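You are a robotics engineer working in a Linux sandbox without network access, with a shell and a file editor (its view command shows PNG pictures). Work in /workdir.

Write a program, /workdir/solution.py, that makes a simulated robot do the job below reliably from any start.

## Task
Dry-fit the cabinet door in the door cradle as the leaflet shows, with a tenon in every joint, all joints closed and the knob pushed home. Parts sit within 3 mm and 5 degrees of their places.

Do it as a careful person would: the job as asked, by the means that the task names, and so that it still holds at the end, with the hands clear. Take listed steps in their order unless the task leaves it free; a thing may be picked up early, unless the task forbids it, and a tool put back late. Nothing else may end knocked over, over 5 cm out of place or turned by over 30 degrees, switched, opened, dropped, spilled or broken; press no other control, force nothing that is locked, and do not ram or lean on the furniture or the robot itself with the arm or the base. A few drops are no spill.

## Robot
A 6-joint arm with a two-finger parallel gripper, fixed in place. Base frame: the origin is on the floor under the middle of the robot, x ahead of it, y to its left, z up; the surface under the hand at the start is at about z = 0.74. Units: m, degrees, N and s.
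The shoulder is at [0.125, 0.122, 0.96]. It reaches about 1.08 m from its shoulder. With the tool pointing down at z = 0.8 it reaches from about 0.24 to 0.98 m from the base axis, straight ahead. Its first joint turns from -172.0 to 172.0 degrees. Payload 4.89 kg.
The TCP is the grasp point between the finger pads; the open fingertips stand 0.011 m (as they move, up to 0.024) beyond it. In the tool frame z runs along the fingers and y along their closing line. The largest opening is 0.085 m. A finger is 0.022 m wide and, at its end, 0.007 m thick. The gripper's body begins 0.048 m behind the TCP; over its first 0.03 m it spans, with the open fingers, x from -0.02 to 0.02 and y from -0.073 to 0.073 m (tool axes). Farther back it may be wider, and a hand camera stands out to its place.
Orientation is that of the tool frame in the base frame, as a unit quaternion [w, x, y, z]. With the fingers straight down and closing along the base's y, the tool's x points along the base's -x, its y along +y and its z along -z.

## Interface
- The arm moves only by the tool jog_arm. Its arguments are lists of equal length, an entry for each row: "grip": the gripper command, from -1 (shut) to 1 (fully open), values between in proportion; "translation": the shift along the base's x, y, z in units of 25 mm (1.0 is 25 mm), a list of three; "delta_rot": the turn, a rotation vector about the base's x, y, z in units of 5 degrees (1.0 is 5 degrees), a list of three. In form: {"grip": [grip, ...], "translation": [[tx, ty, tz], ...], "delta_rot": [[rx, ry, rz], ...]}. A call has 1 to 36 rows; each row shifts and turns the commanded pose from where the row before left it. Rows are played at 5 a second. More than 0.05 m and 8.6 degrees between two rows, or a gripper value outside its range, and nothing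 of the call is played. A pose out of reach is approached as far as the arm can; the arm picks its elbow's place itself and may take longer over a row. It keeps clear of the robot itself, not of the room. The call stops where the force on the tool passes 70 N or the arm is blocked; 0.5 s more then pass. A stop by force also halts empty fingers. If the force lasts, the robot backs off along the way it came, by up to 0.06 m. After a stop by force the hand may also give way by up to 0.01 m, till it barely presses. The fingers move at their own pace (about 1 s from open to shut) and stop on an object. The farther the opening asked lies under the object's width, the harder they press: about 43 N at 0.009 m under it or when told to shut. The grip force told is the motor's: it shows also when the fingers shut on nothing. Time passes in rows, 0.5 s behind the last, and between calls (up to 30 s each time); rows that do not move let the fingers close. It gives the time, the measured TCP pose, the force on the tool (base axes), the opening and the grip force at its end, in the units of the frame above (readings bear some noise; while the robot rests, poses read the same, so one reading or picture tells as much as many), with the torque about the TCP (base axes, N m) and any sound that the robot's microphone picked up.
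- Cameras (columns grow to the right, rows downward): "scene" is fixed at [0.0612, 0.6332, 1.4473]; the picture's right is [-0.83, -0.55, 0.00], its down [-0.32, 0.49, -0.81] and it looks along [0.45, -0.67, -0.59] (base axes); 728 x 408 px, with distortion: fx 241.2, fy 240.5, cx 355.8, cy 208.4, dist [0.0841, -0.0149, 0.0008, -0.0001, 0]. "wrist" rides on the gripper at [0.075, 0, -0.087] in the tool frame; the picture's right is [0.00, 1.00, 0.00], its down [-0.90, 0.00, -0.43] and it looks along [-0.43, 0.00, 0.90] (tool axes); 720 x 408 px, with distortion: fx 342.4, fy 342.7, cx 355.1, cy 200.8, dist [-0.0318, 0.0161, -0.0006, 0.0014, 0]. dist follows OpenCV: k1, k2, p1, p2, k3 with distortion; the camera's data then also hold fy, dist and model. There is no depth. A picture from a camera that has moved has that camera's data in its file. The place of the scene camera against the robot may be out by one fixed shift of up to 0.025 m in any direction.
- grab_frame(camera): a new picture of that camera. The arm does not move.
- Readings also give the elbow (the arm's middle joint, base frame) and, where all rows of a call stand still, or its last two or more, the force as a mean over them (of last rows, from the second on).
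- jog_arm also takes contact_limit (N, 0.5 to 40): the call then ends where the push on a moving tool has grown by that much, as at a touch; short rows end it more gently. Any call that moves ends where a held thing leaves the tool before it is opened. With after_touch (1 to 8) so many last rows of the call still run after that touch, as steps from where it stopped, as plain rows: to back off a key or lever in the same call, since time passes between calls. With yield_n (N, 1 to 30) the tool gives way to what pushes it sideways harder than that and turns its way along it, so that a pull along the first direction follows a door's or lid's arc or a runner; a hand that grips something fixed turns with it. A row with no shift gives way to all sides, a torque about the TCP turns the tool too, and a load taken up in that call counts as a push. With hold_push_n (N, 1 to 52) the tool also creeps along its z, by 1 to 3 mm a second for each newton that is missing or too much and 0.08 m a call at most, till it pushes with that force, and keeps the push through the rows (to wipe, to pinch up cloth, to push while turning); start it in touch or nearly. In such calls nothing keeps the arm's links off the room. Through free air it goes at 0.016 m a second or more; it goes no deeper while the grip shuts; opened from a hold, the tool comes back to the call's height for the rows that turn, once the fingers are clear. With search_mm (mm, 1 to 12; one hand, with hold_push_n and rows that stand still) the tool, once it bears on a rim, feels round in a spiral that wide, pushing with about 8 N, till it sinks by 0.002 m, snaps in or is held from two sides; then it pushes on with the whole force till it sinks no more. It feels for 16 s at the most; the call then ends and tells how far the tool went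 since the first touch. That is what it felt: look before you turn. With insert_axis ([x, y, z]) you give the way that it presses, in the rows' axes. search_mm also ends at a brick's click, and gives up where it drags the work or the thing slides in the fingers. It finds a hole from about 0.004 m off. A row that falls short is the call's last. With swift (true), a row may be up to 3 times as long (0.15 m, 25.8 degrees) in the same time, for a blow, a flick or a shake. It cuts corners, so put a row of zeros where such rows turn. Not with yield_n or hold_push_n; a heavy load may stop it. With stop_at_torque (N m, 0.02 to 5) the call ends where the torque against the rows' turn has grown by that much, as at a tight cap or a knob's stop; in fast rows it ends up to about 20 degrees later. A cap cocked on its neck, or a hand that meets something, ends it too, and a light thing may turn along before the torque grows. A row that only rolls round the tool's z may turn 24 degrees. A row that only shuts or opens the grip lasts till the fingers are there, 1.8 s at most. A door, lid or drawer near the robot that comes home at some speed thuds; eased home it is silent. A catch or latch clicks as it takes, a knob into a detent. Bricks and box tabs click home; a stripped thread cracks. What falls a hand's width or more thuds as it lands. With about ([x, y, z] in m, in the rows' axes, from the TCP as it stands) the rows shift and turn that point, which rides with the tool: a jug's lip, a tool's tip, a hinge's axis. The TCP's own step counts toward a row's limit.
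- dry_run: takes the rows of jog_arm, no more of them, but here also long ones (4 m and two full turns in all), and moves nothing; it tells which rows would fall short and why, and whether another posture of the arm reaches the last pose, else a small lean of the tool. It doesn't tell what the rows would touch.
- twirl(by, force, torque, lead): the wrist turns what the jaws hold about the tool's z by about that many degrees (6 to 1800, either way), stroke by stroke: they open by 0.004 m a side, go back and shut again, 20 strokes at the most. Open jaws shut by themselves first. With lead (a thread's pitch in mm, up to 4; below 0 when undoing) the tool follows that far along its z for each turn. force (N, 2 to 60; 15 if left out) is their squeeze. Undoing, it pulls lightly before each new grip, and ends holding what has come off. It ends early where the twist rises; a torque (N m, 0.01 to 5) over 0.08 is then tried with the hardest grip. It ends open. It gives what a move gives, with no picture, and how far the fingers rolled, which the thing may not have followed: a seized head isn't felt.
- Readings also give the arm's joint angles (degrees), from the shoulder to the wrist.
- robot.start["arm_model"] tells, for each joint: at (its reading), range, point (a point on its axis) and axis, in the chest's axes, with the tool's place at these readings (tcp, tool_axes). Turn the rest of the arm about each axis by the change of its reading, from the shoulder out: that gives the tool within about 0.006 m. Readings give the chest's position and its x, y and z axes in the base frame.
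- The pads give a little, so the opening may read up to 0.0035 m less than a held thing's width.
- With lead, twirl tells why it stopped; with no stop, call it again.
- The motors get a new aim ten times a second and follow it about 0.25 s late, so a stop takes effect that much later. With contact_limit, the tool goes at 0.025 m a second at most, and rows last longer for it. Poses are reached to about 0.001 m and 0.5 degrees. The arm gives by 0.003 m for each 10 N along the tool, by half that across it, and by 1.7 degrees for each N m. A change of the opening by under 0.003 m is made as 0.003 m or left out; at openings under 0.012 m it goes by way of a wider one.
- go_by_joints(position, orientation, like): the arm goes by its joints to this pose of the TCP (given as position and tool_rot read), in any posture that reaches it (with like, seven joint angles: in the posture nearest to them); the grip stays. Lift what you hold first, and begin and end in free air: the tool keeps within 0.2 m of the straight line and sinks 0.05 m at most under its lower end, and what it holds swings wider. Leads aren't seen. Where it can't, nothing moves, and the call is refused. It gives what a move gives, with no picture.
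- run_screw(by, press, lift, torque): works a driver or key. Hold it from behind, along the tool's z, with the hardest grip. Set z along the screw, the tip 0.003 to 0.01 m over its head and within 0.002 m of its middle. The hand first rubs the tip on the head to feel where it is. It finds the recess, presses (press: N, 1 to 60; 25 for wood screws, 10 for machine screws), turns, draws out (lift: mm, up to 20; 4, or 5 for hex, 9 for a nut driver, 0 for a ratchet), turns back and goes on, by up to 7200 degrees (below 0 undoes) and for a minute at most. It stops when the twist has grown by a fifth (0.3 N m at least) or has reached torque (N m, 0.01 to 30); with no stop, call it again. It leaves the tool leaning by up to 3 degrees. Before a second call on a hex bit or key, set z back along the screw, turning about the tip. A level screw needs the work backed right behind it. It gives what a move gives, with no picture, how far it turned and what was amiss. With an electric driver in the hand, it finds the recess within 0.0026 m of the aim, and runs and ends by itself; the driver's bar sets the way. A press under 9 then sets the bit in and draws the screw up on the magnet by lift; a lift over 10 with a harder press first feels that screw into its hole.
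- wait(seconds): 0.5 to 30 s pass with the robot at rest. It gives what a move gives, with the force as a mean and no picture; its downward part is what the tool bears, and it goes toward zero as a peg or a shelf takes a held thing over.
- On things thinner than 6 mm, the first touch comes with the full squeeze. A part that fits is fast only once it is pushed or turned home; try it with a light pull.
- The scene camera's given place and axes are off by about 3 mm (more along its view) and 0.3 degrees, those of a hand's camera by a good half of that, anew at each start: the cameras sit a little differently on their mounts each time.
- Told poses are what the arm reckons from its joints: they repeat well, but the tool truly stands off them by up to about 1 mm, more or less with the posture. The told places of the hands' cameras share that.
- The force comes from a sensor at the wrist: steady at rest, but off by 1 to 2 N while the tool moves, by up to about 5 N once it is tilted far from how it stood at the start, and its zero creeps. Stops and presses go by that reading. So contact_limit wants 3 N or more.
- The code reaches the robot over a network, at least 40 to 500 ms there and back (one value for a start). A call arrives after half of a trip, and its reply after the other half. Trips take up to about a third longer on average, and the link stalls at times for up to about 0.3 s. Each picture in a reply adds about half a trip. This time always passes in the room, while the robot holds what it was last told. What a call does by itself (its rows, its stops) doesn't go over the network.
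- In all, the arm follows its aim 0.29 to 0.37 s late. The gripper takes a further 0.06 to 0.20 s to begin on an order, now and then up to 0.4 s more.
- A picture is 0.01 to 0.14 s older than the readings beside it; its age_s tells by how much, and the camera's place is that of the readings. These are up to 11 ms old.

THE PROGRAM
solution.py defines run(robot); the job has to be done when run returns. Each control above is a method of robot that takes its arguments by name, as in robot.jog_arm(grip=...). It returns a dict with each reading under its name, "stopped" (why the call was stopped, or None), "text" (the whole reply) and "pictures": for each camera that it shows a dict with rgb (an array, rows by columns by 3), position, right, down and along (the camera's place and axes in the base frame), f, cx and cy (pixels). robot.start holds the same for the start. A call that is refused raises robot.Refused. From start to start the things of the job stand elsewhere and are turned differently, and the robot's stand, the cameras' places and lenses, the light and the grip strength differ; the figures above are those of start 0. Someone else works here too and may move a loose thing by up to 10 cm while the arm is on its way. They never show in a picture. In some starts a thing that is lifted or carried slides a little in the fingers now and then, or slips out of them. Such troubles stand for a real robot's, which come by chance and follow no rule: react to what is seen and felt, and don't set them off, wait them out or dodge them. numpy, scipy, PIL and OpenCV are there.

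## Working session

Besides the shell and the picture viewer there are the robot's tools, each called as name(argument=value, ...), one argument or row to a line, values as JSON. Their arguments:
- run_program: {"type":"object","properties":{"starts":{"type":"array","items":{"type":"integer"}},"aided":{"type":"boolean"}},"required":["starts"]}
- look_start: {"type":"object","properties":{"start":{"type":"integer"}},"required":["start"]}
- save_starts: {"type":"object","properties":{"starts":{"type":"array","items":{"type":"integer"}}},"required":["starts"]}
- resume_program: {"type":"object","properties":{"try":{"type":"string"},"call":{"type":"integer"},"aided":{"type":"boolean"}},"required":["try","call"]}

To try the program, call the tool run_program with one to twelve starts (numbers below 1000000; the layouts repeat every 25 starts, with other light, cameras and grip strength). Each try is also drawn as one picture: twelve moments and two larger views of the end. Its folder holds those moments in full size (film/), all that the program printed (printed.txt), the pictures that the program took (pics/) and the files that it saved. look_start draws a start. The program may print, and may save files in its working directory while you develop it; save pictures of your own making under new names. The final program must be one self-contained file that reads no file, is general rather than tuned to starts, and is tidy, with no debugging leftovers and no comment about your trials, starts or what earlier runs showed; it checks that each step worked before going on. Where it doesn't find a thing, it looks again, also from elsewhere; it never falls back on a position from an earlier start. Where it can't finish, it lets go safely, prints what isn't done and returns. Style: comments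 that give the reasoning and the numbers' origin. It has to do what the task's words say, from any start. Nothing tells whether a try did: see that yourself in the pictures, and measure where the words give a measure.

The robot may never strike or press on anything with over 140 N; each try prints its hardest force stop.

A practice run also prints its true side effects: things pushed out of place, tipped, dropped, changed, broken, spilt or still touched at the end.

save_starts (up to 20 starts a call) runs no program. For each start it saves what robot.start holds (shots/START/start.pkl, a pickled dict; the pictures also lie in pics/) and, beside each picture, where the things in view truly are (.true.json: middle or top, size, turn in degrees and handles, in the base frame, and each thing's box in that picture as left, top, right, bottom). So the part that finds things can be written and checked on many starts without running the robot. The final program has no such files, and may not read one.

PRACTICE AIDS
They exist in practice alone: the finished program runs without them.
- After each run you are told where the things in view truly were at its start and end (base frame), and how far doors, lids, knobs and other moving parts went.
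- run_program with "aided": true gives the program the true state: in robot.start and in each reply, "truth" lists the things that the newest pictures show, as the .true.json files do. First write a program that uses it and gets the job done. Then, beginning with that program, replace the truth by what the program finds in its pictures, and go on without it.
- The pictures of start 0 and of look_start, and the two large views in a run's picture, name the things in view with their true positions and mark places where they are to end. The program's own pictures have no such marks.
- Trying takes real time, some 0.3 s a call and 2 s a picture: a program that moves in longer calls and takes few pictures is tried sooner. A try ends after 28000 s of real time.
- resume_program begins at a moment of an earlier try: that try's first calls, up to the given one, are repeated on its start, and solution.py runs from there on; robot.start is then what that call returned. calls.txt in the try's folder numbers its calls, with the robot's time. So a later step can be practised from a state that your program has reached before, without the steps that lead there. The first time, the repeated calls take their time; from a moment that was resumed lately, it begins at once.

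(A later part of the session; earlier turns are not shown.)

run_program(
  starts=[29,36,27,32],
  aided=true,
)

```text
start 29: the program ran to its end; ended at 1134 s after 593 calls; force stops 0; side effects: pd knob on the floor; picture: runs/039_start29/film.png
truly, at the start (base frame, m): plain door stile middle [0.633, -0.087, 0.762], turned 73.0 degrees; bored door stile middle [0.89, -0.211, 0.762], turned -84.0 degrees; door end rail middle [0.631, 0.132, 0.795], turned -78.0 degrees; beech tenon middle [0.657, -0.341, 0.772], turned -85.0 degrees; beech tenon middle [0.718, -0.4, 0.772], turned -85.0 degrees; twin-grooved rail middle [0.92, -0.018, 0.795], turned 19.0 degrees; beech tenon middle [0.663, -0.405, 0.772], turned -85.0 degrees; beech tenon middle [0.767, -0.331, 0.772], turned -85.0 degrees; door end rail middle [0.536, 0.14, 0.795], turned -3.0 degrees; beech tenon middle [0.712, -0.336, 0.772], turned -85.0 degrees; beech tenon middle [0.773, -0.395, 0.772], turned -85.0 degrees; walnut door panel middle [0.82, 0.263, 0.81], turned -69.0 degrees; walnut door panel middle [0.876, 0.284, 0.81], turned -69.0 degrees; walnut door knob middle [0.877, -0.472, 0.76], turned 149.0 degrees; tenon block middle [0.685, -0.371, 0.752], turned -85.0 degrees
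truly, at the end (base frame, m): plain door stile middle [0.633, -0.087, 0.762], turned 73.0 degrees; bored door stile middle [0.89, -0.211, 0.762], turned -84.0 degrees; door end rail middle [0.631, 0.132, 0.795], turned -78.0 degrees; beech tenon middle [0.657, -0.341, 0.772], turned -85.0 degrees; beech tenon middle [0.718, -0.4, 0.772], turned -85.0 degrees; twin-grooved rail middle [0.92, -0.018, 0.795], turned 19.0 degrees; beech tenon middle [0.663, -0.405, 0.772], turned -85.0 degrees; beech tenon middle [0.767, -0.331, 0.772], turned -85.0 degrees; door end rail middle [0.536, 0.14, 0.795], turned -3.0 degrees; beech tenon middle [0.712, -0.336, 0.772], turned -85.0 degrees; beech tenon middle [0.773, -0.395, 0.772], turned -85.0 degrees; walnut door panel middle [0.82, 0.263, 0.81], turned -69.0 degrees; walnut door panel middle [0.876, 0.284, 0.81], turned -69.0 degrees; walnut door knob middle [0.754, -0.822, 0.02], turned 105.0 degrees
cpu 361 MB 664 seats 0

start 36: the program ran to its end; ended at 896 s after 527 calls; force stops 0; side effects: none; picture: runs/039_start36/film.png
truly, at the start (base frame, m): plain door stile middle [0.681, -0.075, 0.762], turned -101.0 degrees; bored door stile middle [0.604, -0.207, 0.762], turned -93.0 degrees; door end rail middle [0.84, 0.405, 0.795], turned 92.0 degrees; beech tenon middle [0.725, -0.268, 0.772], turned -90.0 degrees; beech tenon middle [0.78, -0.332, 0.772], turned -90.0 degrees; twin-grooved rail middle [0.917, 0.01, 0.795], turned 27.0 degrees; beech tenon middle [0.725, -0.332, 0.772], turned -90.0 degrees; beech tenon middle [0.835, -0.268, 0.772], turned -90.0 degrees; door end rail middle [0.959, 0.117, 0.795], turned -126.0 degrees; beech tenon middle [0.78, -0.268, 0.772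], turned -90.0 degrees; beech tenon middle [0.835, -0.332, 0.772], turned -90.0 degrees; walnut door panel middle [0.854, 0.26, 0.81], turned -96.0 degrees; walnut door panel middle [0.913, 0.253, 0.81], turned -96.0 degrees; walnut door knob middle [0.718, -0.424, 0.76], turned 121.0 degrees; rail stand middle [0.794, 0.266, 0.752], turned -96.0 degrees
truly, at the end (base frame, m): plain door stile middle [0.681, -0.075, 0.762], turned -101.0 degrees; bored door stile middle [0.604, -0.207, 0.762], turned -93.0 degrees; door end rail middle [0.84, 0.405, 0.795], turned 92.0 degrees; beech tenon middle [0.725, -0.268, 0.772], turned -90.0 degrees; beech tenon middle [0.78, -0.332, 0.772], turned -90.0 degrees; twin-grooved rail middle [0.917, 0.01, 0.795], turned 27.0 degrees; beech tenon middle [0.725, -0.332, 0.772], turned -90.0 degrees; beech tenon middle [0.835, -0.268, 0.772], turned -90.0 degrees; door end rail middle [0.959, 0.117, 0.795], turned -126.0 degrees; beech tenon middle [0.78, -0.268, 0.772], turned -90.0 degrees; beech tenon middle [0.835, -0.332, 0.772], turned -90.0 degrees; walnut door panel middle [0.854, 0.26, 0.81], turned -96.0 degrees; walnut door panel middle [0.913, 0.253, 0.81], turned -96.0 degrees; walnut door knob middle [0.621, -0.455, 0.751], turned -35.0 degrees; tenon block middle [0.75, -0.3, 0.752], turned -90.0 degrees
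cpu 130 MB 484 seats 0

start 27: the program ran to its end; ended at 846 s after 430 calls; force stops 0; side effects: pd knob on the floor; picture: runs/039_start27/film.png
truly, at the start (base frame, m): plain door stile middle [0.749, -0.058, 0.762], turned -90.0 degrees; bored door stile middle [0.651, 0.016, 0.762], turned 83.0 degrees; door end rail middle [0.74, 0.379, 0.795], turned 167.0 degrees; beech tenon middle [0.817, -0.295, 0.772], turned -112.0 degrees; beech tenon middle [0.845, -0.375, 0.772], turned -112.0 degrees; twin-grooved rail middle [0.754, 0.152, 0.795], turned 167.0 degrees; beech tenon middle [0.794, -0.355, 0.772], turned -112.0 degrees; beech tenon middle [0.92, -0.336, 0.772], turned -112.0 degrees; door end rail middle [0.617, 0.214, 0.795], turned -20.0 degrees; beech tenon middle [0.868, -0.315, 0.772], turned -112.0 degrees; beech tenon middle [0.896, -0.395, 0.772], turned -112.0 degrees; walnut door panel middle [0.86, 0.25, 0.81], turned -90.0 degrees; walnut door panel middle [0.92, 0.25, 0.81], turned -90.0 degrees; walnut door knob middle [0.652, -0.285, 0.76], turned 52.0 degrees; rail stand middle [0.8, 0.25, 0.752], turned -90.0 degrees
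truly, at the end (base frame, m): plain door stile middle [0.749, -0.058, 0.762], turned -90.0 degrees; bored door stile middle [0.651, 0.016, 0.762], turned 83.0 degrees; door end rail middle [0.74, 0.379, 0.795], turned 167.0 degrees; beech tenon middle [0.817, -0.295, 0.772], turned -112.0 degrees; beech tenon middle [0.845, -0.375, 0.772], turned -112.0 degrees; twin-grooved rail middle [0.754, 0.152, 0.795], turned 167.0 degrees; beech tenon middle [0.794, -0.355, 0.772], turned -112.0 degrees; beech tenon middle [0.92, -0.336, 0.772], turned -112.0 degrees; door end rail middle [0.617, 0.214, 0.795], turned -20.0 degrees; beech tenon middle [0.868, -0.315, 0.772], turned -112.0 degrees; beech tenon middle [0.896, -0.395, 0.772], turned -112.0 degrees; walnut door panel middle [0.86, 0.25, 0.81], turned -90.0 degrees; walnut door panel middle [0.92, 0.25, 0.81], turned -90.0 degrees
EXC best:2325 < gym:2330 < gyms:2311 < experiment:2344 < run:2300 ValueError('min() iterable argument is empty')
cpu 307 MB 688 seats 0

start 32: the program ran to its end; ended at 6277 s after 3082 calls; force stops 0; side effects: none; picture: runs/039_start32/film.png
truly, at the start (base frame, m): plain door stile middle [0.539, -0.039, 0.762], turned -101.0 degrees; bored door stile middle [0.45, -0.214, 0.762], turned -97.0 degrees; door end rail middle [0.44, 0.17, 0.795], turned -128.0 degrees; beech tenon middle [0.59, -0.414, 0.772], turned -54.0 degrees; beech tenon middle [0.672, -0.433, 0.772], turned -54.0 degrees; twin-grooved rail middle [0.524, 0.364, 0.795], turned -92.0 degrees; beech tenon middle [0.628, -0.465, 0.772], turned -54.0 degrees; beech tenon middle [0.679, -0.349, 0.772], turned -54.0 degrees; door end rail middle [0.726, 0.105, 0.795], turned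 137.0 degrees; beech tenon middle [0.635, -0.381, 0.772], turned -54.0 degrees; beech tenon middle [0.717, -0.401, 0.772], turned -54.0 degrees; walnut door panel middle [0.735, 0.246, 0.81], turned -94.0 degrees; walnut door panel middle [0.795, 0.242, 0.81], turned -94.0 degrees; walnut door knob middle [0.651, -0.07, 0.772], turned 33.0 degrees; tenon block middle [0.629, -0.425, 0.752], turned -54.0 degrees
truly, at the end (base frame, m): plain door stile middle [0.539, -0.039, 0.762], turned -101.0 degrees; bored door stile middle [0.45, -0.214, 0.762], turned -97.0 degrees; door end rail middle [0.44, 0.17, 0.795], turned -128.0 degrees; beech tenon middle [0.59, -0.414, 0.772], turned -54.0 degrees; twin-grooved rail middle [0.524, 0.364, 0.795], turned -92.0 degrees; door end rail middle [0.726, 0.105, 0.795], turned 137.0 degrees; walnut door panel middle [0.735, 0.246, 0.81], turned -94.0 degrees; walnut door panel middle [0.795, 0.242, 0.81], turned -94.0 degrees; walnut door knob middle [0.586, 0.058, 0.76], turned -152.0 degrees; rail stand middle [0.675, 0.25, 0.752], turned -94.0 degrees; cabinet door leaflet middle [0.951, -0.127, 0.873], turned -91.0 degrees
cpu 1485 MB 557 seats 0
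```

```bash
cd /workdir; python3 logs.py 039
```

```text
27 |gk <lost@113> <found 636,-313,751 up -0.9 0.0 0.3 s0.78 @150> <fell@170> <found 628,-504,751 up -0.9 0.0 0.3 s0.75 @207> h <failed READY 2@229> h|gk <fell@264> <failed FAIL the knob is lost ['gyms', 'gym', 'recover']@430>|gk EXC best:2325 < gym:2330 < gyms:2311 < experiment:2344 < run:2300 ValueError('min() iterable a..30 < gyms:2311 < experiment:2344 < run:2300 ValueError('min() iterable argument is empty')
29 |gk <fell@119> <found 957,-504,760 up -0.0 0.0 -1.0 s0.77 @154> <park c13 up 1 0 -0> h <park c11 up 1 0 0> <lost@196> <found 823,-538,751 up -0.9 0.0 0.3 s0.78 @231> <park c6 up -1 0 0> hh <failed READY 4@278> h|gk <fell@307> <found 707,-558,751 up -0.9 0.0 0.3 s0.77 @344> h <failed READY 1@368> h|gk <fell@400> <found 727,-398,778 up -0.7 0.0 0.7 s0.20 @437> <found 777,-391,775 up -0.8 0.0 0.7 s0.27 @496> <failed FAIL the knob is lost ['gyms', 'gym', 'recover']@593>
32 |gk <fell@121> <found 587,62,760 up -0.0 0.0 -1.0 s0.51 @158> <drag knob 0 0 33 [-49.87 -310.02 0.00]@158> <found 645,22,770 up -0.8 0.0 -0.7 s0.21 @205> <found 587,62,760 up -0.0 0.0 -1.0 s0.52 @264> <drag knob 0 0 33 [-49.87 -310.02 0.00]@264> <found 587,62,760 up -0.0 0.0 -1.0 s0.51 @370> <drag knob 0 0 33 [-49.87 -310.02 0.00]@370> <found 636,-225,756 up -0.8 0.0 0.6 s0.33 @417> <found 587,62,760 up -0.0 0.0 -1.0 s0.48 @476> <drag knob 0 0 33 [-49.87 -310.02 0.00]@476> <found 659,-363,758 up -0.8 0.0 -0.5 s0.13 @523> <found 587,62,761 up -0.0 0.0 -1.0 s0.47 @581> <drag knob 0 0 20 [-80.03 79.97 0.00]@581> <found 586,61,760 up -0.0 0.0 -1.0 s0.54 @627> <drag knob 0 0 33 [-49.87 -310.02 0.00]@627> <found 644,-220,768 up -0.7 0.0 -0.7 s0.24 @674> <found 586,61,760 up -0.0 0.0 -1.0 s0.55 @733> <drag knob 0 0 33 [-49.87 -310.02 0.00]@733>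 <found 586,61,760 up -0.0 0.0 -1.0 s0.55 @780> <drag knob 0 0 33 [-49.87 -310.02 0.00]@780> <found 586,61,760 up -0.0 0.0 -1.0 s0.58 @827> <drag knob 0 0 33 [-49.87 -310.02 0.00]@827> <found 635,-221,759 up -1.0 0.0 0.1 s0.32 @874> <found 586,61,760 up -0.0 0.0 -1.0 s0.54 @933> <drag knob 0 0 33 [-49.87 -310.02 0.00]@933> <found 649,-237,753 up -0.8 0.0 -0.5 s0.23 @980> <found 586,61,760 up -0.0 0.0 -1.0 s0.55 @1038> <drag knob 0 0 33 [-49.87 -310.02 0.00]@1038> <found 586,61,760 up -0.0 0.0 -1.0 s0.54 @1085> <drag knob 0 0 33 [-49.87 -310.02 0.00]@1085> <found 634,-223,763 up -1.0 0.0 -0.0 s0.35 @1132> <found 586,60,760 up -0.0 0.0 -1.0 s0.56 @1191> <drag knob 0 0 33 [-49.87 -310.02 0.00]@1191> <found 649,-234,754 up -0.8 0.0 -0.5 s0.30 @1238> <found 586,60,760 up -0.0 0.0 -1.0 s0.57 @1297> <failed GIVEUP@1297>|gk <drag knob 0 0 33 [-49.87 -310.02 0.00]@1297> <found 586,60,760 up -0.0 0.0 -1.0 s0.55 @1344> <drag knob 0 0 33 [-49.87 -310.02 0.00]@1344> <found 649,-236,751 up -0.9 0.0 -0.4 s0.37 @1391> <found 586,60,760 up -0.0 0.0 -1.0 s0.55 @1449> <drag knob 0 0 33 [-49.87 -310.02 0.00]@1449> <found 649,-234,750 up -0.9 0.0 -0.4 s0.27 @1496> <found 586,60,760 up -0.0 0.0 -1.0 s0.56 @1555> <drag knob 0 0 33 [-49.87 -310.02 0.00]@1555> <found 586,60,760 up -0.0 0.0 -1.0 s0.56 @1602> <drag knob 0 0 33 [-49.87 -310.02 0.00]@1602> <found 586,60,760 up -0.0 0.0 -1.0 s0.56 @1649> <drag knob 0 0 33 [-49.87 -310.02 0.00]@1649> <found 586,60,760 up -0.0 0.0 -1.0 s0.53 @1696> <drag knob 0 0 33 [-49.87 -310.02 0.00]@1696> <found 586,60,760 up -0.0 0.0 -1.0 s0.56 @1743> <drag knob 0 0 33 [-49.87 -310.02 0.00]@1743> <found 649,-236,752 up -0.8 0.0 -0.5 s0.27 @1790> <found 586,60,760 up -0.0 0.0 -1.0 s0.57 @1848> <drag knob 0 0 33 [-49.87 -310.02 0.00]@1848> <found 585,60,760 up -0.0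 0.0 -1.0 s0.52 @1895> <drag knob 0 0 33 [-49.87 -310.02 0.00]@1895> <found 586,59,760 up -0.0 0.0 -1.0 s0.55 @1942> <drag knob 0 0 33 [-49.87 -310.02 0.00]@1942> <found 586,59,760 up -0.0 0.0 -1.0 s0.55 @1989> <drag knob 0 0 33 [-49.87 -310.02 0.00]@1989> <found 586,59,760 up -0.0 0.0 -1.0 s0.54 @2036> <drag knob 0 0 33 [-49.87 -310.02 0.00]@2036> <found 586,59,760 up -0.0 0.0 -1.0 s0.56 @2083> <drag knob 0 0 33 [-49.87 -310.02 0.00]@2083> <found 585,59,760 up -0.0 0.0 -1.0 s0.57 @2130> <failed GIVEUP@2130>|gk <drag knob 0 0 33 [-49.87 -310.02 0.00]@2130> <found 586,59,760 up -0.0 0.0 -1.0 s0.55 @2177> <drag knob 0 0 33 [-49.87 -310.02 0.00]@2177> <found 586,59,760 up -0.0 0.0 -1.0 s0.57 @2224> <drag knob 0 0 33 [-49.87 -310.02 0.00]@2224> <found 586,59,760 up -0.0 0.0 -1.0 s0.56 @2271> <drag knob 0 0 33 [-49.87 -310.02 0.00]@2271> <found 651,-236,748 up -1.0 0.0 0.1 s0.34 @2318> <found 586,59,760 up -0.0 0.0 -1.0 s0.59 @2377> <drag knob 0 0 33 [-49.87 -310.02 0.00]@2377> <found 650,-230,757 up -0.8 0.0 -0.6 s0.29 @2424> <found 586,59,760 up -0.0 0.0 -1.0 s0.55 @2483> <drag knob 0 0 33 [-49.87 -310.02 0.00]@2483> <found 643,-218,771 up -0.6 0.0 -0.8 s0.23 @2530> <found 586,59,760 up -0.0 0.0 -1.0 s0.57 @2588> <drag knob 0 0 33 [-49.87 -310.02 0.00]@2588> <found 649,-233,754 up -0.8 0.0 -0.6 s0.31 @2635> <found 585,59,760 up -0.0 0.0 -1.0 s0.58 @2694> <drag knob 0 0 33 [-49.87 -310.02 0.00]@2694> <found 585,59,760 up -0.0 0.0 -1.0 s0.56 @2741> <drag knob 0 0 33 [-49.87 -310.02 0.00]@2741> <found 586,59,760 up -0.0 0.0 -1.0 s0.56 @2788> <drag knob 0 0 33 [-49.87 -310.02 0.00]@2788> <found 645,-230,758 up -1.0 0.0 -0.2 s0.21 @2835> <found 585,58,760 up -0.0 0.0 -1.0 s0.54 @2894> <drag knob 0 0 33 [-49.87 -310.02 0.00]@2894> <found 585,58,760 up -0.0 0.0 -1.0 s0.55 @2941> <drag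 knob 0 0 33 [-49.87 -310.02 0.00]@2941> <found 586,58,760 up -0.0 0.0 -1.0 s0.54 @2988> <drag knob 0 0 33 [-49.87 -310.02 0.00]@2988> <found 585,58,760 up -0.0 0.0 -1.0 s0.54 @3035> <drag knob 0 0 33 [-49.87 -310.02 0.00]@3035> <found 586,58,760 up -0.0 0.0 -1.0 s0.54 @3082> <failed GIVEUP@3082>
36 |gk <fell@121> <found 742,-595,751 up -0.9 0.0 0.3 s0.77 @158> h <failed READY 1@182> h|gk <fell@219> <found 868,-510,760 up -0.0 0.0 -1.0 s0.83 @254> <park c12 up -0 1 -0> SLIP@276 <fell@276> <found 568,-567,761 up -0.0 0.0 -1.0 s0.84 @315> <park c12 up 0 -1 -0> h <lost@359> <found 610,-490,751 up -0.9 0.0 0.3 s0.74 @396> h <failed READY 4@419> h|gk <fell@454> <found 626,-459,751 up -0.9 0.0 0.3 s0.73 @491> h <failed READY 1@517> h
```

```bash
cd /workdir; ls; wc -l src/*; cat build.sh; cat gym.py; cat inj.py
```

```text
P0.pkl
__pycache__
build.sh
cal.py
cmp.py
dev.py
ed.py
fr.py
g1.py
g2.py
g3.py
g4.py
geo.py
gym.py
hv.py
inj.py
k1.py
k2.py
kh.py
knob.py
lay.py
lib0.py
lib1.py
logs.py
main.py
mont.py
moved.py
moved2.py
off.py
pg.py
pics
rec.py
runs
shots
solution.py
src
start0
summ.py
sv.py
t1.py
t2.py
t3.py
t4.py
t5.py
t6.py
t7.py
t8.py
x.py
   134 src/a_geometry.py
   246 src/b_shapes.py
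   281 src/c_vision.py
   261 src/d_search.py
   149 src/e_arm.py
   411 src/f_hand.py
   734 src/g_job.py
    89 src/z_debug.py
  2305 total
#!/bin/bash
cd /workdir
if [ "$1" = final ]; then cat src/[a-y]_*.py | grep -v '^ *note(' > solution.py; else cat src/[a-z]_*.py $1 > solution.py; fi
python3 -m py_compile solution.py


def gyms(robot,shapes,**k):
    j=Job(robot); j.bench.find_everything()
    for n,shape in enumerate(shapes):
        try: gym(robot,[shape],j,seed=n,**k)
        except Failed as e:
            note('failed FAIL',e,[f.name for f in _tb.extract_tb(e.__traceback__)][-3:])
            if j.hand.held: return
            for t in j.things: t.strayed=False
def gym(robot,shapes,j=None,drop0=True,lo=0.1,hi=0.55,seed=0):
    if j is None: j=Job(robot); j.bench.find_everything()
    hand=j.hand
    rng=np.random.default_rng(int(abs(j.cradle.place[1])*1000+1000*robot.start['pictures']['wrist']['f'])%2**31+seed)
    for n,shape in enumerate(shapes):
        seat=[s for s in j.seats if s.shape is shape][0]; home=j.cradle.pose@seat.pose
        goals=[home@s for s in shape.symmetries]; way=-(seat.depth+20)*j.along(*seat.way)
        def best():
            ps=[(not p.strayed,*hand.plan(p,goals,way,True),p) for p in j.loose(shape)]
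            return min(ps,key=lambda t:t[:2])
        note('plan gym',shape.name,0.0); drop=drop0 or n>0
        for k in range(14):
            _SNAPS.append(_snap(j))
            try:
                _,cost,grasp,goal,part=best()
                if grasp is None: j.free(part); continue
                hand.take(part,grasp)
                if drop:
                    drop=False; _ARMED[0]=rng.uniform(lo,hi); hand.travel(shift(*way)@shift(z=20)@goal@inv(hand.in_tool))
                hand.travel(shift(*way)@shift(z=20)@goal@inv(hand.in_tool)); hand.check_hold(); note('failed READY',k)
                if shape is PANEL: src=[g for g in j.resting_places(part,NO_BOXES)[0] if Posture(g@inv(hand.in_tool)).possible and (g@inv(hand.in_tool))[2,2]<-0.3][0]
                else: src=hand.source
                hand.put_down(src); part.strayed=False; break
            except Slipped:
                part=hand.drop_load(); note('fell',part.shape.name,part.place); j.arm.move_by(40*Z); j.bench.recover(part)
            except Lost as lost:
                note('lost',lost.part.shape.name,lost.part.place); j.bench.recover(lost.part)
        else: note('failed GIVEUP'); return
_R=[]
def INJECT(job,seat):
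    if not _R: _R.append(np.random.default_rng(int(abs(job.cradle.place[1])*1000)))
    u,share=_R[0].random(2)
    p={TENON:0.5,PANEL:0,END_RAIL:0.5,TWIN_RAIL:0.5,PLAIN_STILE:0.0,BORED_STILE:0.0,KNOB:1}[seat.shape]
    return share if u<p else None
```

```bash
cd /workdir; cat src/g_job.py | head -520
```

```text
# ---------------------------------------------------------------------------------------------
# Taking stock of the bench
# ---------------------------------------------------------------------------------------------

BOTH_WAYS = [UPRIGHT, turn(z=180)]
# Things of like outline are searched for together; then each proves to be one of these.
STILES = [(BORED_STILE, way) for way in BOTH_WAYS] + [(PLAIN_STILE, UPRIGHT)]
RAILS = [(TWIN_RAIL, UPRIGHT)] + [(END_RAIL, way) for way in BOTH_WAYS]
STOCK = {CRADLE: 1, BLOCK: 1, STAND: 1, PLAIN_STILE: 1, BORED_STILE: 1, END_RAIL: 2, TWIN_RAIL: 1,
         TENON: 6, PANEL: 2, KNOB: 1}


def room_round(cradle):
    """The bench and its neighbours, the wall behind them, and the robot's own stand."""
    return np.array([bench_frame(cradle) @ box(-2 * END, 2 * END, FRONT, BACK + 10, -TABLE, 0),
                     bench_frame(cradle) @ box(-2 * END, 2 * END, BACK + 10, BACK + 100, 0, 900),
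                     box(-250, 200, -200, 200, 0, 820)])


def overhead(spot, yaw=0.0):
    """An attitude of the tool for looking down on a spot; far out it leans so as to reach."""
    lean = np.interp(norm(spot[:2]), (750, 1000), (10, -12))
    return turn(z=np.degrees(np.arctan2(spot[1], spot[0]))) @ turn(y=lean) @ turn(z=yaw) @ DOWN


class Bench:
    """Finds the things, and keeps the pictures in which nothing has been moved yet."""

    def __init__(self, hand):
        self.hand = hand
        self.things = hand.things
        self.views = []
        self.cradle = None
        self.missing = []  # parts that are gone and not found again so far

    def survey(self, offset):
        """Twelve overlapping views of the bench, from above the leaflet's top (265 mm)."""
        self.hand.arm.grip(WIDEST)
        views = []
        for row, (x, tilt) in enumerate(((520, 20), (670, 12), (820, 0))):
            for y in (-450, -210, 30, 270)[::1 - row % 2 * 2]:
                self.hand.travel(within_reach(shift(*offset) @ shift(x, y, TABLE + 350) @ turn(y=tilt) @ DOWN))
                views.append(self.hand.look())
        return views

    def look_closer(self, thing):
        """Two views of a thing from either side, with the hand over all loose parts."""
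        spot = thing.place * (1, 1, 0) + Z * corners(thing.boxes)[:, 2].max()
        yaw, aside = 0, 55
        if thing.shape is BORED_STILE:  # its two long faces must show, to tell which has the bore
            yaw, aside = (heading(thing.pose) - heading(overhead(spot)) + 90) % 180 - 90, 130
        views = self.hand.look_at([spot], overhead(spot, yaw), OVER_LOOSE_PARTS + 125 - spot[2], (-aside, aside))
        self.views += views
        return views

    def find(self, survey, variants, number=1, floors=(TABLE,)):
        """Find things of like outline; `variants` lists the (shape, turn) that they may prove to be."""
        shape = variants[0][0]
        spread = on_level(2, 1 if shape.half.max() > 100 else 4)
        ranked = []
        for floor in floors:
            for score, pose in survey.candidates(shape, resting(shape, UPRIGHT, floor), 6 + 2 * number):
                thing = Thing(shape, pose)
                if self.has_room(thing, floor):
                    fit(thing, survey.views, self.things, spread)
                    ranked.append((score + weakest_agreement(thing, survey.views, self.things), floor, thing))
        for _, floor, thing in sorted(ranked, key=lambda entry: -entry[0])[:number + 4]:
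            if number == 0 or not self.has_room(thing, floor):
                continue
            close = self.look_closer(thing)
            views = survey.views + close
            fit(thing, views, self.things, spread)
            rivals = sorted((Thing(shape, thing.pose @ turned) for shape, turned in variants),
                            key=lambda variant: -evidence(variant, views, self.things))
            thing = rivals[0]
            fit(thing, views, self.things, spread, search=False)
            note("find", thing.shape.name, thing.place, weakest_agreement(thing, views, self.things), agreement(thing, close, self.things), np.array([evidence(r, views, self.things) for r in rivals]))
            if weakest_agreement(thing, views, self.things) > SEEN:
                self.things.append(thing)
                number -= 1

    def has_room(self, thing, floor):
        """Whether a thing could be there: clear of what is known, and with something under it."""
        known = boxes_of(self.things)
        if floor > TABLE and clearance(shift(z=-3) @ thing.boxes, known) > 0:
            return False
        return clearance(grown(thing.boxes, -3), known) > 0

    def calibrate(self):
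        targets = [thing for thing in self.things if thing.shape not in (LEAFLET, TENON, PANEL, KNOB)]
        calibrate(targets, self.views, self.things)
        note("mount", (inv(CAMERA) @ self.hand.arm.lens.mount)[:3, 3], rotation_between(UPRIGHT, inv(CAMERA) @ self.hand.arm.lens.mount))

    def find_cradle(self, survey):
        """Find the cradle.  Views of it with the hand turned either way show the camera's mount."""
        for _, pose in survey.candidates(CRADLE, shift(z=TABLE), 3):
            cradle = Thing(CRADLE, pose)
            for yaw, x in ((90, 135), (90, -135), (-90, -135), (-90, 135)):
                attitude = turn(z=yaw) @ turn(y=5) @ DOWN
                self.views += self.hand.look_at([apply(pose, (x, 0, 20))], attitude, 280, asides=(0,))
            self.hand.arm.lens.mount = CAMERA
            fit(cradle, self.views, self.things, on_level(2, 0.5))
            calibrate([cradle], self.views, self.things)
            note("cradle", cradle.place, weakest_agreement(cradle, self.views, self.things))
            if weakest_agreement(cradle, self.views, self.things) > SEEN:
                self.cradle = cradle
                self.things.append(cradle)
                return True
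        return False

    def face_cradle(self):
        """Turn the cradle's model so that its -y is the side on which KNOB SIDE is printed."""
        x, y = np.meshgrid(np.arange(-36, 37, 1.0), np.arange(35, 42, 1.0))
        ink = []
        for side in (-1, 1):
            points = apply(self.cradle.pose, np.c_[x.ravel(), side * y.ravel(), 0.5 + CRADLE_FLOOR + 0 * x.ravel()])
            contrasts = [0.0]
            for view in self.views:
                seen = view.sees(points, grown(boxes_of(self.things, [self.cradle]), 4))
                if seen.mean() > 0.4:
                    red = view.sample(view.project(points[seen])[None])[0, :, 0]
                    contrasts.append(abs(np.diff(red)).mean() / red.mean())
            ink.append(np.percentile(contrasts, 75))
        note("ink", np.array(ink) * 100)
        if ink[1] > ink[0]:
            self.cradle.pose = self.cradle.pose @ turn(z=180)

    def face_bore(self, stile):
        """Turn the bored stile's model so that its bore is on the side where a dark spot shows."""
        angles = np.radians(np.arange(0, 360, 30))
        rings = [np.c_[r * np.cos(angles), -10.3 + 0 * angles, BORE_HEIGHT + r * np.sin(angles)] for r in (2, 10)]
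        views = self.look_closer(stile)
        darkness = []
        for pose in (stile.pose, stile.pose @ turn(z=180)):
            points, contrasts = apply(pose, np.vstack(rings)), []
            for view in views:
                if view.sees(points, boxes_of(self.things)).all():
                    middle, around = view.sample(view.project(points).reshape(2, -1, 2))[..., 0]
                    contrasts.append(1 - middle.mean() / np.median(around))
            # A bore is darker by a third and a blank face not at all; a hidden side lies between.
            darkness.append(max(contrasts, default=0.12))
        note("bore", np.array(darkness))
        if darkness[1] > darkness[0]:
            stile.pose = stile.pose @ turn(z=180)

    def holder_places(self, shape, without=()):
        """The poses of a shape in the vacant sockets or slots that are made for it."""
        poses = [thing.pose @ shift(*place) for thing in self.things for place in HOLDERS.get((shape, thing.shape), ())]
        parts = boxes_of((thing for thing in self.things if thing.shape not in (BLOCK, STAND)), without)
        return [pose for pose in poses if clearance(pose @ shape.boxes, parts) > 0]

    def fill_holder(self, shape):
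        parts = [Thing(shape, pose) for pose in self.holder_places(shape)]
        self.things += parts
        for part in parts:
            if fit(part, self.views, self.things, on_level(0.7, 0.7)) < SEEN - 0.1:
                self.things.remove(part)

    def take_stock(self, offset):
        self.views = self.survey(offset)
        survey = Survey(list(self.views))
        self.things[:] = [survey.leaflet()]
        if not self.find_cradle(survey):
            return
        self.hand.room = room_round(self.cradle)
        survey = Survey(list(self.views))
        self.find(survey, [(BLOCK, way) for way in BOTH_WAYS])
        self.find(survey, [(STAND, UPRIGHT)])
        self.calibrate()
        self.fill_holder(TENON)
        self.fill_holder(PANEL)
        self.find(survey, STILES, 2)
        self.find(survey, RAILS, 3)
        self.find(survey, [(KNOB, UPRIGHT)], floors=(TABLE, TABLE + CRADLE_FLOOR))
        self.calibrate()
        self.face_cradle()

    def find_everything(self):
        """Take stock; if anything is lacking, do it anew from other viewpoints."""
        for offset in ((0, 0, 0), (60, 110, 0), (-50, -110, 0)):
            self.take_stock(offset)
            shapes = [thing.shape for thing in self.things]
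            lacking = [shape.name for shape, number in STOCK.items() if shapes.count(shape) < number]
            note("stock", lacking)
            if not lacking:
                self.views = []
                return
        raise Failed(f"not found: {', '.join(lacking)}")

    def look_around(self, spot, height):
        """Views of a spot from above and from four sides."""
        views = []
        for yaw, asides in ((0, (-0.45, 0, 0.45)), (-80 * np.sign(spot[1] + 100), (-0.45, 0.45))):
            views += self.hand.look_at([spot], overhead(spot, yaw), height, height * np.array(asides), inset=24)
        return views

    def recover(self, part):
        """Find a part that has fallen or been moved, and whatever else has moved near it.  The
        larger things come first, so that their edges are explained when the smaller are sought."""
        hand = self.hand
        self.things[:] = [thing for thing in self.things if thing is not part]
        self.missing = [thing for thing in self.missing if thing is not part]
        hand.arm.grip(WIDEST)
        views = self.look_around(np.r_[part.place[:2], TABLE], 350)
        strays = [part] + [thing for thing in self.things if hand.is_gone(thing, views)]
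        self.things[:] = [thing for thing in self.things if thing not in strays]
        for stray in sorted(strays, key=lambda thing: -thing.shape.half.max()):
            if (stray is not part and not hand.is_gone(stray, views)) or self.track_down(stray, views, stray is part):
                self.things.append(stray)
            elif stray is part:
                raise Failed(f"the {part.shape.name} is lost")
            else:  # it may lie under something; it is sought again when it is needed
                self.missing.append(stray)

    def track_down(self, part, views, everywhere):
        """Seek a thing in its holder, near its last place and then, if need be, all over the bench."""
        spot, views, decoys = np.r_[part.place[:2], TABLE], list(views), []
        for part.pose in self.holder_places(part.shape):
            fit(part, views, self.things, resting_spread(part, 1.5))
            note("holder", part.place, weakest_agreement(part, views, self.things))
            if weakest_agreement(part, views, self.things) > SEEN + 0.1:
                return True
        for scatter, offset in ((80, None), (130, (0, 0, 0)), (130, None), (300, (60, 110, 0)), (300, None)):
            if offset:
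                if not everywhere:
                    break
                views += self.survey(offset)
            if (guess := self.hunt(part.shape, views, decoys, spot, scatter)) is None:
                continue
            part.pose = guess
            note("guess", part.place, part.pose[2, :3])
            self.things.append(part)
            top, size = corners(part.boxes)[:, 2].max(), part.shape.half.max()
            close = self.look_around(part.place, top - part.place[2] + 150 + size / 2)
            self.things.remove(part)
            views += close[::2]
            if (guess := self.hunt(part.shape, close, [], part.place, 8 + size / 8)) is not None:
                part.pose = make_out(part.shape, guess, close, self.things, Relief(self.things))
                note("found", part.shape.name, part.place, part.pose[2, :3], weakest_agreement(part, close, self.things))
                if weakest_agreement(part, close, self.things) > SEEN:
                    part.strayed = True
                    return True
            decoys.append(Thing(part.shape, part.pose))
        part.pose = shift(*spot)
        return False

    def hunt(self, shape, views, decoys, spot, scatter):
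        traces = [Traces(view, self.things + decoys, self.cradle) for view in views]
        return hunt(shape, traces, Relief(self.things), spot, scatter) if traces else None


# ---------------------------------------------------------------------------------------------
# The job
# ---------------------------------------------------------------------------------------------

class Seat:
    """A part's place in the door, in the cradle's frame.

    The part goes in along `way`, by `depth` from first touch to home.  `guides` lists the
    (seat, point) where it first meets other parts; None stands for the cradle.
    """

    def __init__(self, name, shape, pose, depth, guides, way=-Z):
        self.name, self.shape, self.pose, self.depth, self.way = name, shape, pose, depth, way
        tip = apply(shift(*-depth * way) @ pose, (0, 0, -shape.half[2]))
        self.guides = [(guide, np.array([x, *tip[1:]])) for guide, x in guides]
        self.part = None


def door_seats():
    """The seats in the order of the leaflet."""
    stile_top = CRADLE_FLOOR + 45
    rail_top = stile_top + 110
    proud = 40 - MORTISE_DEPTH  # how far a tenon stands out
    sides = ("first", "middle", "last")
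    bottom = Seat("plain stile", PLAIN_STILE, shift(z=stile_top - 22.5), 22, [(None, -135), (None, 135)])
    lower = [Seat(f"{side} lower tenon", TENON, shift(x, 0, stile_top + proud - 20), MORTISE_DEPTH,
                  [(bottom, x - 7), (bottom, x + 7)]) for side, x in zip(sides, MORTISES)]
    rails = [Seat(f"{side} rail", END_RAIL if x else TWIN_RAIL,
                  shift(x, 0, stile_top + 55) @ turn(z=180 * (x > 0)), proud, [(tenon, x)])
             for side, x, tenon in zip(sides, MORTISES, lower)]
    panels = [Seat(f"{side} panel", PANEL, shift(x, 0, stile_top - GROOVE_DEPTH + 62),
                   110 + GROOVE_DEPTH, [(a, x - 45), (b, x + 45)])
              for side, x, a, b in zip(sides[::2], (-63.5, 63.5), rails, rails[1:])]
    upper = [Seat(f"{side} upper tenon", TENON, shift(x, 0, rail_top + proud - 20), MORTISE_DEPTH,
                  [(rail, x - 7), (rail, x + 7)]) for side, x, rail in zip(sides, MORTISES, rails)]
    top = Seat("bored stile", BORED_STILE, shift(z=rail_top + 22.5), proud, list(zip(upper, MORTISES)))
    knob = Seat("knob", KNOB, top.pose @ shift(0, -10 - 6.2, BORE_HEIGHT) @ turn(x=90), 13.8, [(top, 0)], Y)
    return [bottom, *lower, *rails, *panels, *upper, top, knob]


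YAWS = sorted(range(-150, 181, 30), key=abs)  # of the hand, the easiest first


class Missed(Failed):
    """The held part did not go in; it is clear of the door again."""


class Job:
    def __init__(self, robot):
        self.hand = Hand(robot)
        self.arm = self.hand.arm
        self.things = self.hand.things
        self.bench = Bench(self.hand)
        self.seats = door_seats()
        self.symmetry = None    # which way round the held part is to go in
        self.knob_home = False  # whether the fingers have measured it so

    @property
    def cradle(self):
        return self.bench.cradle

    def loose(self, *shapes):
        return [thing for thing in self.things if thing.shape in shapes and not thing.fixed]

    def along(self, *vector):
        """A vector in the cradle's axes, in base axes."""
        return self.cradle.pose[:3, :3] @ vector

    def entry(self, seat):
        """The part's pose at first touch, following its guides as they were last seen."""
        drawn = np.array([point for _, point in seat.guides])
        seen = [apply(inv(self.cradle.pose) @ guide.part.pose @ inv(guide.pose), point) if guide else point
                for guide, point in seat.guides]
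        off, xs = seen - drawn, drawn[:, 0] - seat.pose[0, 3]
        slope = np.polyfit(xs, off[:, 1], 1)[0] if len(xs) > 1 else 0.0
        off[:, 1] -= slope * xs
        middle = (off.max(0) + off.min(0)) / 2
        return self.cradle.pose @ nudged(seat.pose, np.r_[middle - seat.depth * seat.way, 0, 0, np.degrees(slope)])

    def home(self, seat):
        return shift(*seat.depth * self.along(*seat.way)) @ self.entry(seat)

    def occupant(self, seat, short=0.0):
        """The part, if any, that was last seen in this seat or up to `short` mm short of home.
        Its model is turned the seat's way round.  The task allows 3 mm and 5 degrees."""
        home = self.home(seat)
        for part in self.loose(seat.shape):
            off = (part.place - home[:3, 3]) @ self.cradle.pose[:3, :3]
            off += seat.way * np.clip(-off @ seat.way, 0, short)
            for way in seat.shape.symmetries:
                twist = rotation_between(home, part.pose @ way)
                if abs(off).max() < 2.2 and norm(twist) < (20 if seat.shape is KNOB else 4):
                    part.pose = part.pose @ way
                    return part
        return None

    def tool_at_entry(self, seat):
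        return self.entry(seat) @ self.symmetry @ inv(self.hand.in_tool)

    def leading_end(self, seat):
        """The two corners (tool frame) with which the held part goes in."""
        x, _, z = seat.shape.half * (seat.shape is not KNOB, 1, 1)
        return apply(self.hand.in_tool @ inv(self.symmetry), [(-x, 0, -z), (x, 0, -z)])

    def parking_spots(self, part, others):
        """Three places on the open table, within easy reach and near the part."""
        ranked = []
        for x, y, _ in apply(bench_frame(self.cradle) @ BENCH, np.mgrid[-0.88:0.88:36j, -0.8:0.8:20j, 1:2].reshape(3, -1).T):
            room = clearance(np.array([box(x - 25, x + 25, y - 25, y + 25, TABLE, TABLE + 300)]), others, 110)
            ranked.append((norm(part.place[:2] - (x, y)) / 8 + max(0, abs(np.hypot(x, y) - 640) - 140) / 3 - room, x, y))
        spots = []
        for _, *spot in sorted(ranked):
            if len(spots) < 3 and all(norm(np.subtract(spot, other)) > 120 for other in spots):
                spots.append(spot)
        return spots

    def resting_places(self, part, avoid):
        """Lists of poses in which a part can be set down, the more useful lists first."""
        if part.shape is PANEL:
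            return [[pose @ way for pose in self.bench.holder_places(PANEL, [part]) for way in PANEL.symmetries]]
        others = np.concatenate([boxes_of(self.things, [part]), avoid])
        spots = self.parking_spots(part, others)
        # The wrist cannot turn far enough for a knob whose peg points away from the robot.
        yaws = YAWS[:7] if part.shape is KNOB else YAWS
        lists = [[shift(*spot) @ turn(z=yaw) @ resting(part.shape, attitude)
                  for spot in spots for yaw in yaws for attitude in attitudes]
                 for attitudes in ATTITUDES[part.shape]]
        return [[pose for pose in poses if clearance(pose @ part.shape.boxes, others) > 20] for poses in lists]

    def restage(self, part, avoid=NO_BOXES):
        """Set a part down in the open, upright or else one turn of the hand nearer to upright;
        tell whether it could be reached."""
        for goals in filter(None, self.resting_places(part, avoid)):
            cost, grasp, goal = self.hand.plan(part, goals, 40 * Z, for_fitting=False)
            if grasp:
                note("park", part.shape.name, cost, goal[:3, 3], goal[2, :3])
                self.hand.take(part, grasp)
                self.hand.put_down(goal)
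                return True
        return False

    def way_out(self, part, tool, movable):
        """The shifts, one after the other, by which a lying part is dragged into the open, or None.
        A panel that lies on the bench goes to its front edge, where it is to overhang.  The way
        leads through `movable` parts only if it must."""
        hand, others, bench = self.hand, boxes_of(self.things, [part]), bench_frame(self.cradle)
        walls = boxes_of(self.things, [part, *movable])
        walls = walls[[not part.rests_on(wall[None]) for wall in walls]]
        obstacles, soft = hand.obstacles([part, *movable]), boxes_of(movable)
        to_edge = part.shape is PANEL and part.place[2] < TABLE + 5
        # It may sink to the bench on the way.
        column = np.concatenate([shift(z=z) @ part.boxes for z in (0, TABLE + part.shape.half.min() - part.place[2])])
        both = np.concatenate([column, tool @ hand_boxes(0)])
        start, least = apply(inv(bench), part.place), min(clearance(column, walls) - 1, 5)
        queue, done = [(0, [(0, 0)])], set()
        while queue:
            cost, path = heapq.heappop(queue)
            x, y = path[-1]
            if (x, y) in done or abs(start[0] + x) > END - 85:
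                continue
            done.add((x, y))
            move = shift(*bench[:3, :2] @ (x, y))
            gap = min(clearance(move @ column, walls) - least, hand.gap([move @ tool], hand_boxes(0), obstacles) - 2)
            if gap < 0:
                continue
            # With its middle 18 mm inside the edge the panel is safe from falling.
            inside, out = start[1] + y - FRONT - 18, norm((move @ part.pose)[:2, 3])
            if (inside < 5 if to_edge else inside > 40) and 450 < out < 880 and clearance(move @ column, others, 60) > 45:
                return np.array([*path, (x, y - inside * to_edge)]) @ bench[:3, :2].T
            crowding = clearance(move @ both, soft)
            toll = 1 + max(0, 20 - min(gap, crowding)) / 5 + 20 * (crowding < 2)
            for dx, dy in itertools.product((-10, 0, 10), repeat=2):
                if inside + dy > -5:
                    heapq.heappush(queue, (cost + toll * np.hypot(dx, dy), path + [(x + dx, y + dy)]))
        return None

    def drag_out(self, part):
        """Drag a lying part to where it can be taken, or first clear its way; tell whether either worked."""
        sky = part.place + 500 * Z
        top = sky - Z * first_hit(sky, -Z[None], part.boxes)
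        movable = [other for other in self.loose(*ATTITUDES) if other is not part and not part.rests_on(other.boxes)]
        for lean, yaw in itertools.product((0, 20, 35), YAWS):
            # Leaning, the fingers bear on the rim of their ends, 11 mm off their axis.
            tool = shift(*top) @ turn(z=yaw) @ turn(y=lean) @ DOWN @ shift(11 * (lean > 0), 0, -fingertip(0))
            if (path := self.way_out(part, tool, movable)) is None:
                continue
            both = np.concatenate([part.boxes, tool @ hand_boxes(0)])
            swept = np.concatenate([shift(*offset) @ both for offset in path])
            in_way = [other for other in movable
                      if clearance(swept, other.boxes) < min(2, clearance(part.boxes, other.boxes) - 1)]
            if not in_way:
                note("drag", part.shape.name, lean, yaw, len(path), path[-1])
                self.hand.drag(tool, np.diff(path, axis=0))
                part.pose = shift(*path[-1]) @ part.pose
                self.bench.recover(part)
                return True
            if any(self.restage(other, grown(swept, 30)) for other in in_way):
                return True
        return False

    def shove_out(self, part):
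        """Push a leaning part sideways off what it leans on; tell whether there was a way."""
        if clearance(grown(part.boxes, -2), boxes_of(self.loose(BLOCK, STAND))) < 0:
            return False  # it sticks in a slot or socket, and would take its holder along
        hand, level = self.hand, unit(np.cross(part.pose[:3, 1], Z))
        uphill = np.cross(level, part.pose[:3, 1])
        half, half_slope = abs(np.array([level, uphill]) @ part.pose[:3, :3]) @ part.shape.half
        length, others = min(2 * half, 90) + 40, boxes_of(self.things, [part])
        ways = sorted((level, -level), key=lambda way: -clearance(shift(*length * way) @ part.boxes, others))
        # Most of the friction is at its foot, so it turns least when pushed under its middle.
        for way, share, lean, yaw in itertools.product(ways, (-0.4, 0, 0.3), (0, 25), YAWS):
            tip = part.place - (half + 20) * way + share * half_slope * uphill - 4 * Z
            leaning = turn(*np.cross(20 * way + lean * unit(tip * (1, 1, 0)), Z))  # the fingertips lead
            tool = shift(*tip) @ leaning @ turn(z=yaw) @ DOWN @ shift(z=-fingertip(0))
            tools = [shift(*along * way) @ tool for along in np.linspace(0, length, 8)]
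            if (hand.gap(tools, hand_boxes(0), hand.obstacles([part])) > 2
                    and clearance(tool @ hand_boxes(0), part.boxes) > 4):
                note("drag", "shove", part.shape.name, share, lean, yaw, length * way)
                hand.shove(tool, length * way)
                part.pose = shift(*0.6 * length * way) @ part.pose
                self.bench.recover(part)
                return True
        return False

    def free(self, part):
        """Do one thing that makes a part easier to take, or gets it out of the way."""
        # On a slope of over 25 degrees the fingertips would slide off it.
        lies = abs(part.pose[2, :3]).max() > 0.9
        if self.restage(part) or (part.strayed and (self.drag_out if lies else self.shove_out)(part)):
            return
        gaps = {other: clearance(other.boxes, part.boxes, 100) for other in self.loose(*ATTITUDES) if other is not part}
        if not any(self.restage(other, grown(part.boxes, 90)) for other in sorted(gaps, key=gaps.get) if gaps[other] < 100):
            raise Failed(f"the {part.shape.name} cannot be reached")

    def fetch(self, seat):
        """Take a part for this seat: one that has strayed, or else the easiest.  Where a part first
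        had to be set down elsewhere, do only that; tell whether one is in the hand."""
        hand, home = self.hand, self.cradle.pose @ seat.pose
        goals = [home @ symmetry for symmetry in seat.shape.symmetries]
        if not self.loose(seat.shape):
            raise Lost(next(part for part in self.bench.missing if part.shape is seat.shape))
        if seat.shape is BORED_STILE:
            self.bench.face_bore(*self.loose(BORED_STILE))
        plans = []
        for part in self.loose(seat.shape):
            cost, grasp, goal = hand.plan(part, goals, -(seat.depth + 20) * self.along(*seat.way), for_fitting=True)
            plans.append((not part.strayed, cost + norm(part.place[:2]) / 500, part, grasp, goal))
        _, cost, part, grasp, goal = min(plans, key=lambda plan: plan[:2])
        for other in self.loose(PANEL, *ATTITUDES):
            if other is not part and clearance(grown(home @ seat.shape.boxes, 6), other.boxes) < 0:
                self.free(other)
                return False
        note("plan", seat.name, cost, grasp and np.r_[np.degrees(np.arcsin(grasp.tool[2, 0])), grasp.back[2, 3], grasp.width, grasp.tool[0, 3]])
        if grasp is None:
            self.free(part)
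            return False
        self.symmetry = inv(home) @ goal
        self.arm.grip(WIDEST)
        self.sight(seat, self.entry(seat) @ self.symmetry @ grasp.tool)
        hand.take(part, grasp)
        return True

    def sight(self, seat, tool):
        """Measure a seat's guides with the arm nearly as it will stand to put the part in, so
        that the arm's own errors are the same both times."""
        hand = self.hand
        if seat.shape is KNOB:
            views = []
            for offset in ((0, -45, 20), (35, -25, 0), (-35, -25, 0), (0, -15, -12)):
```

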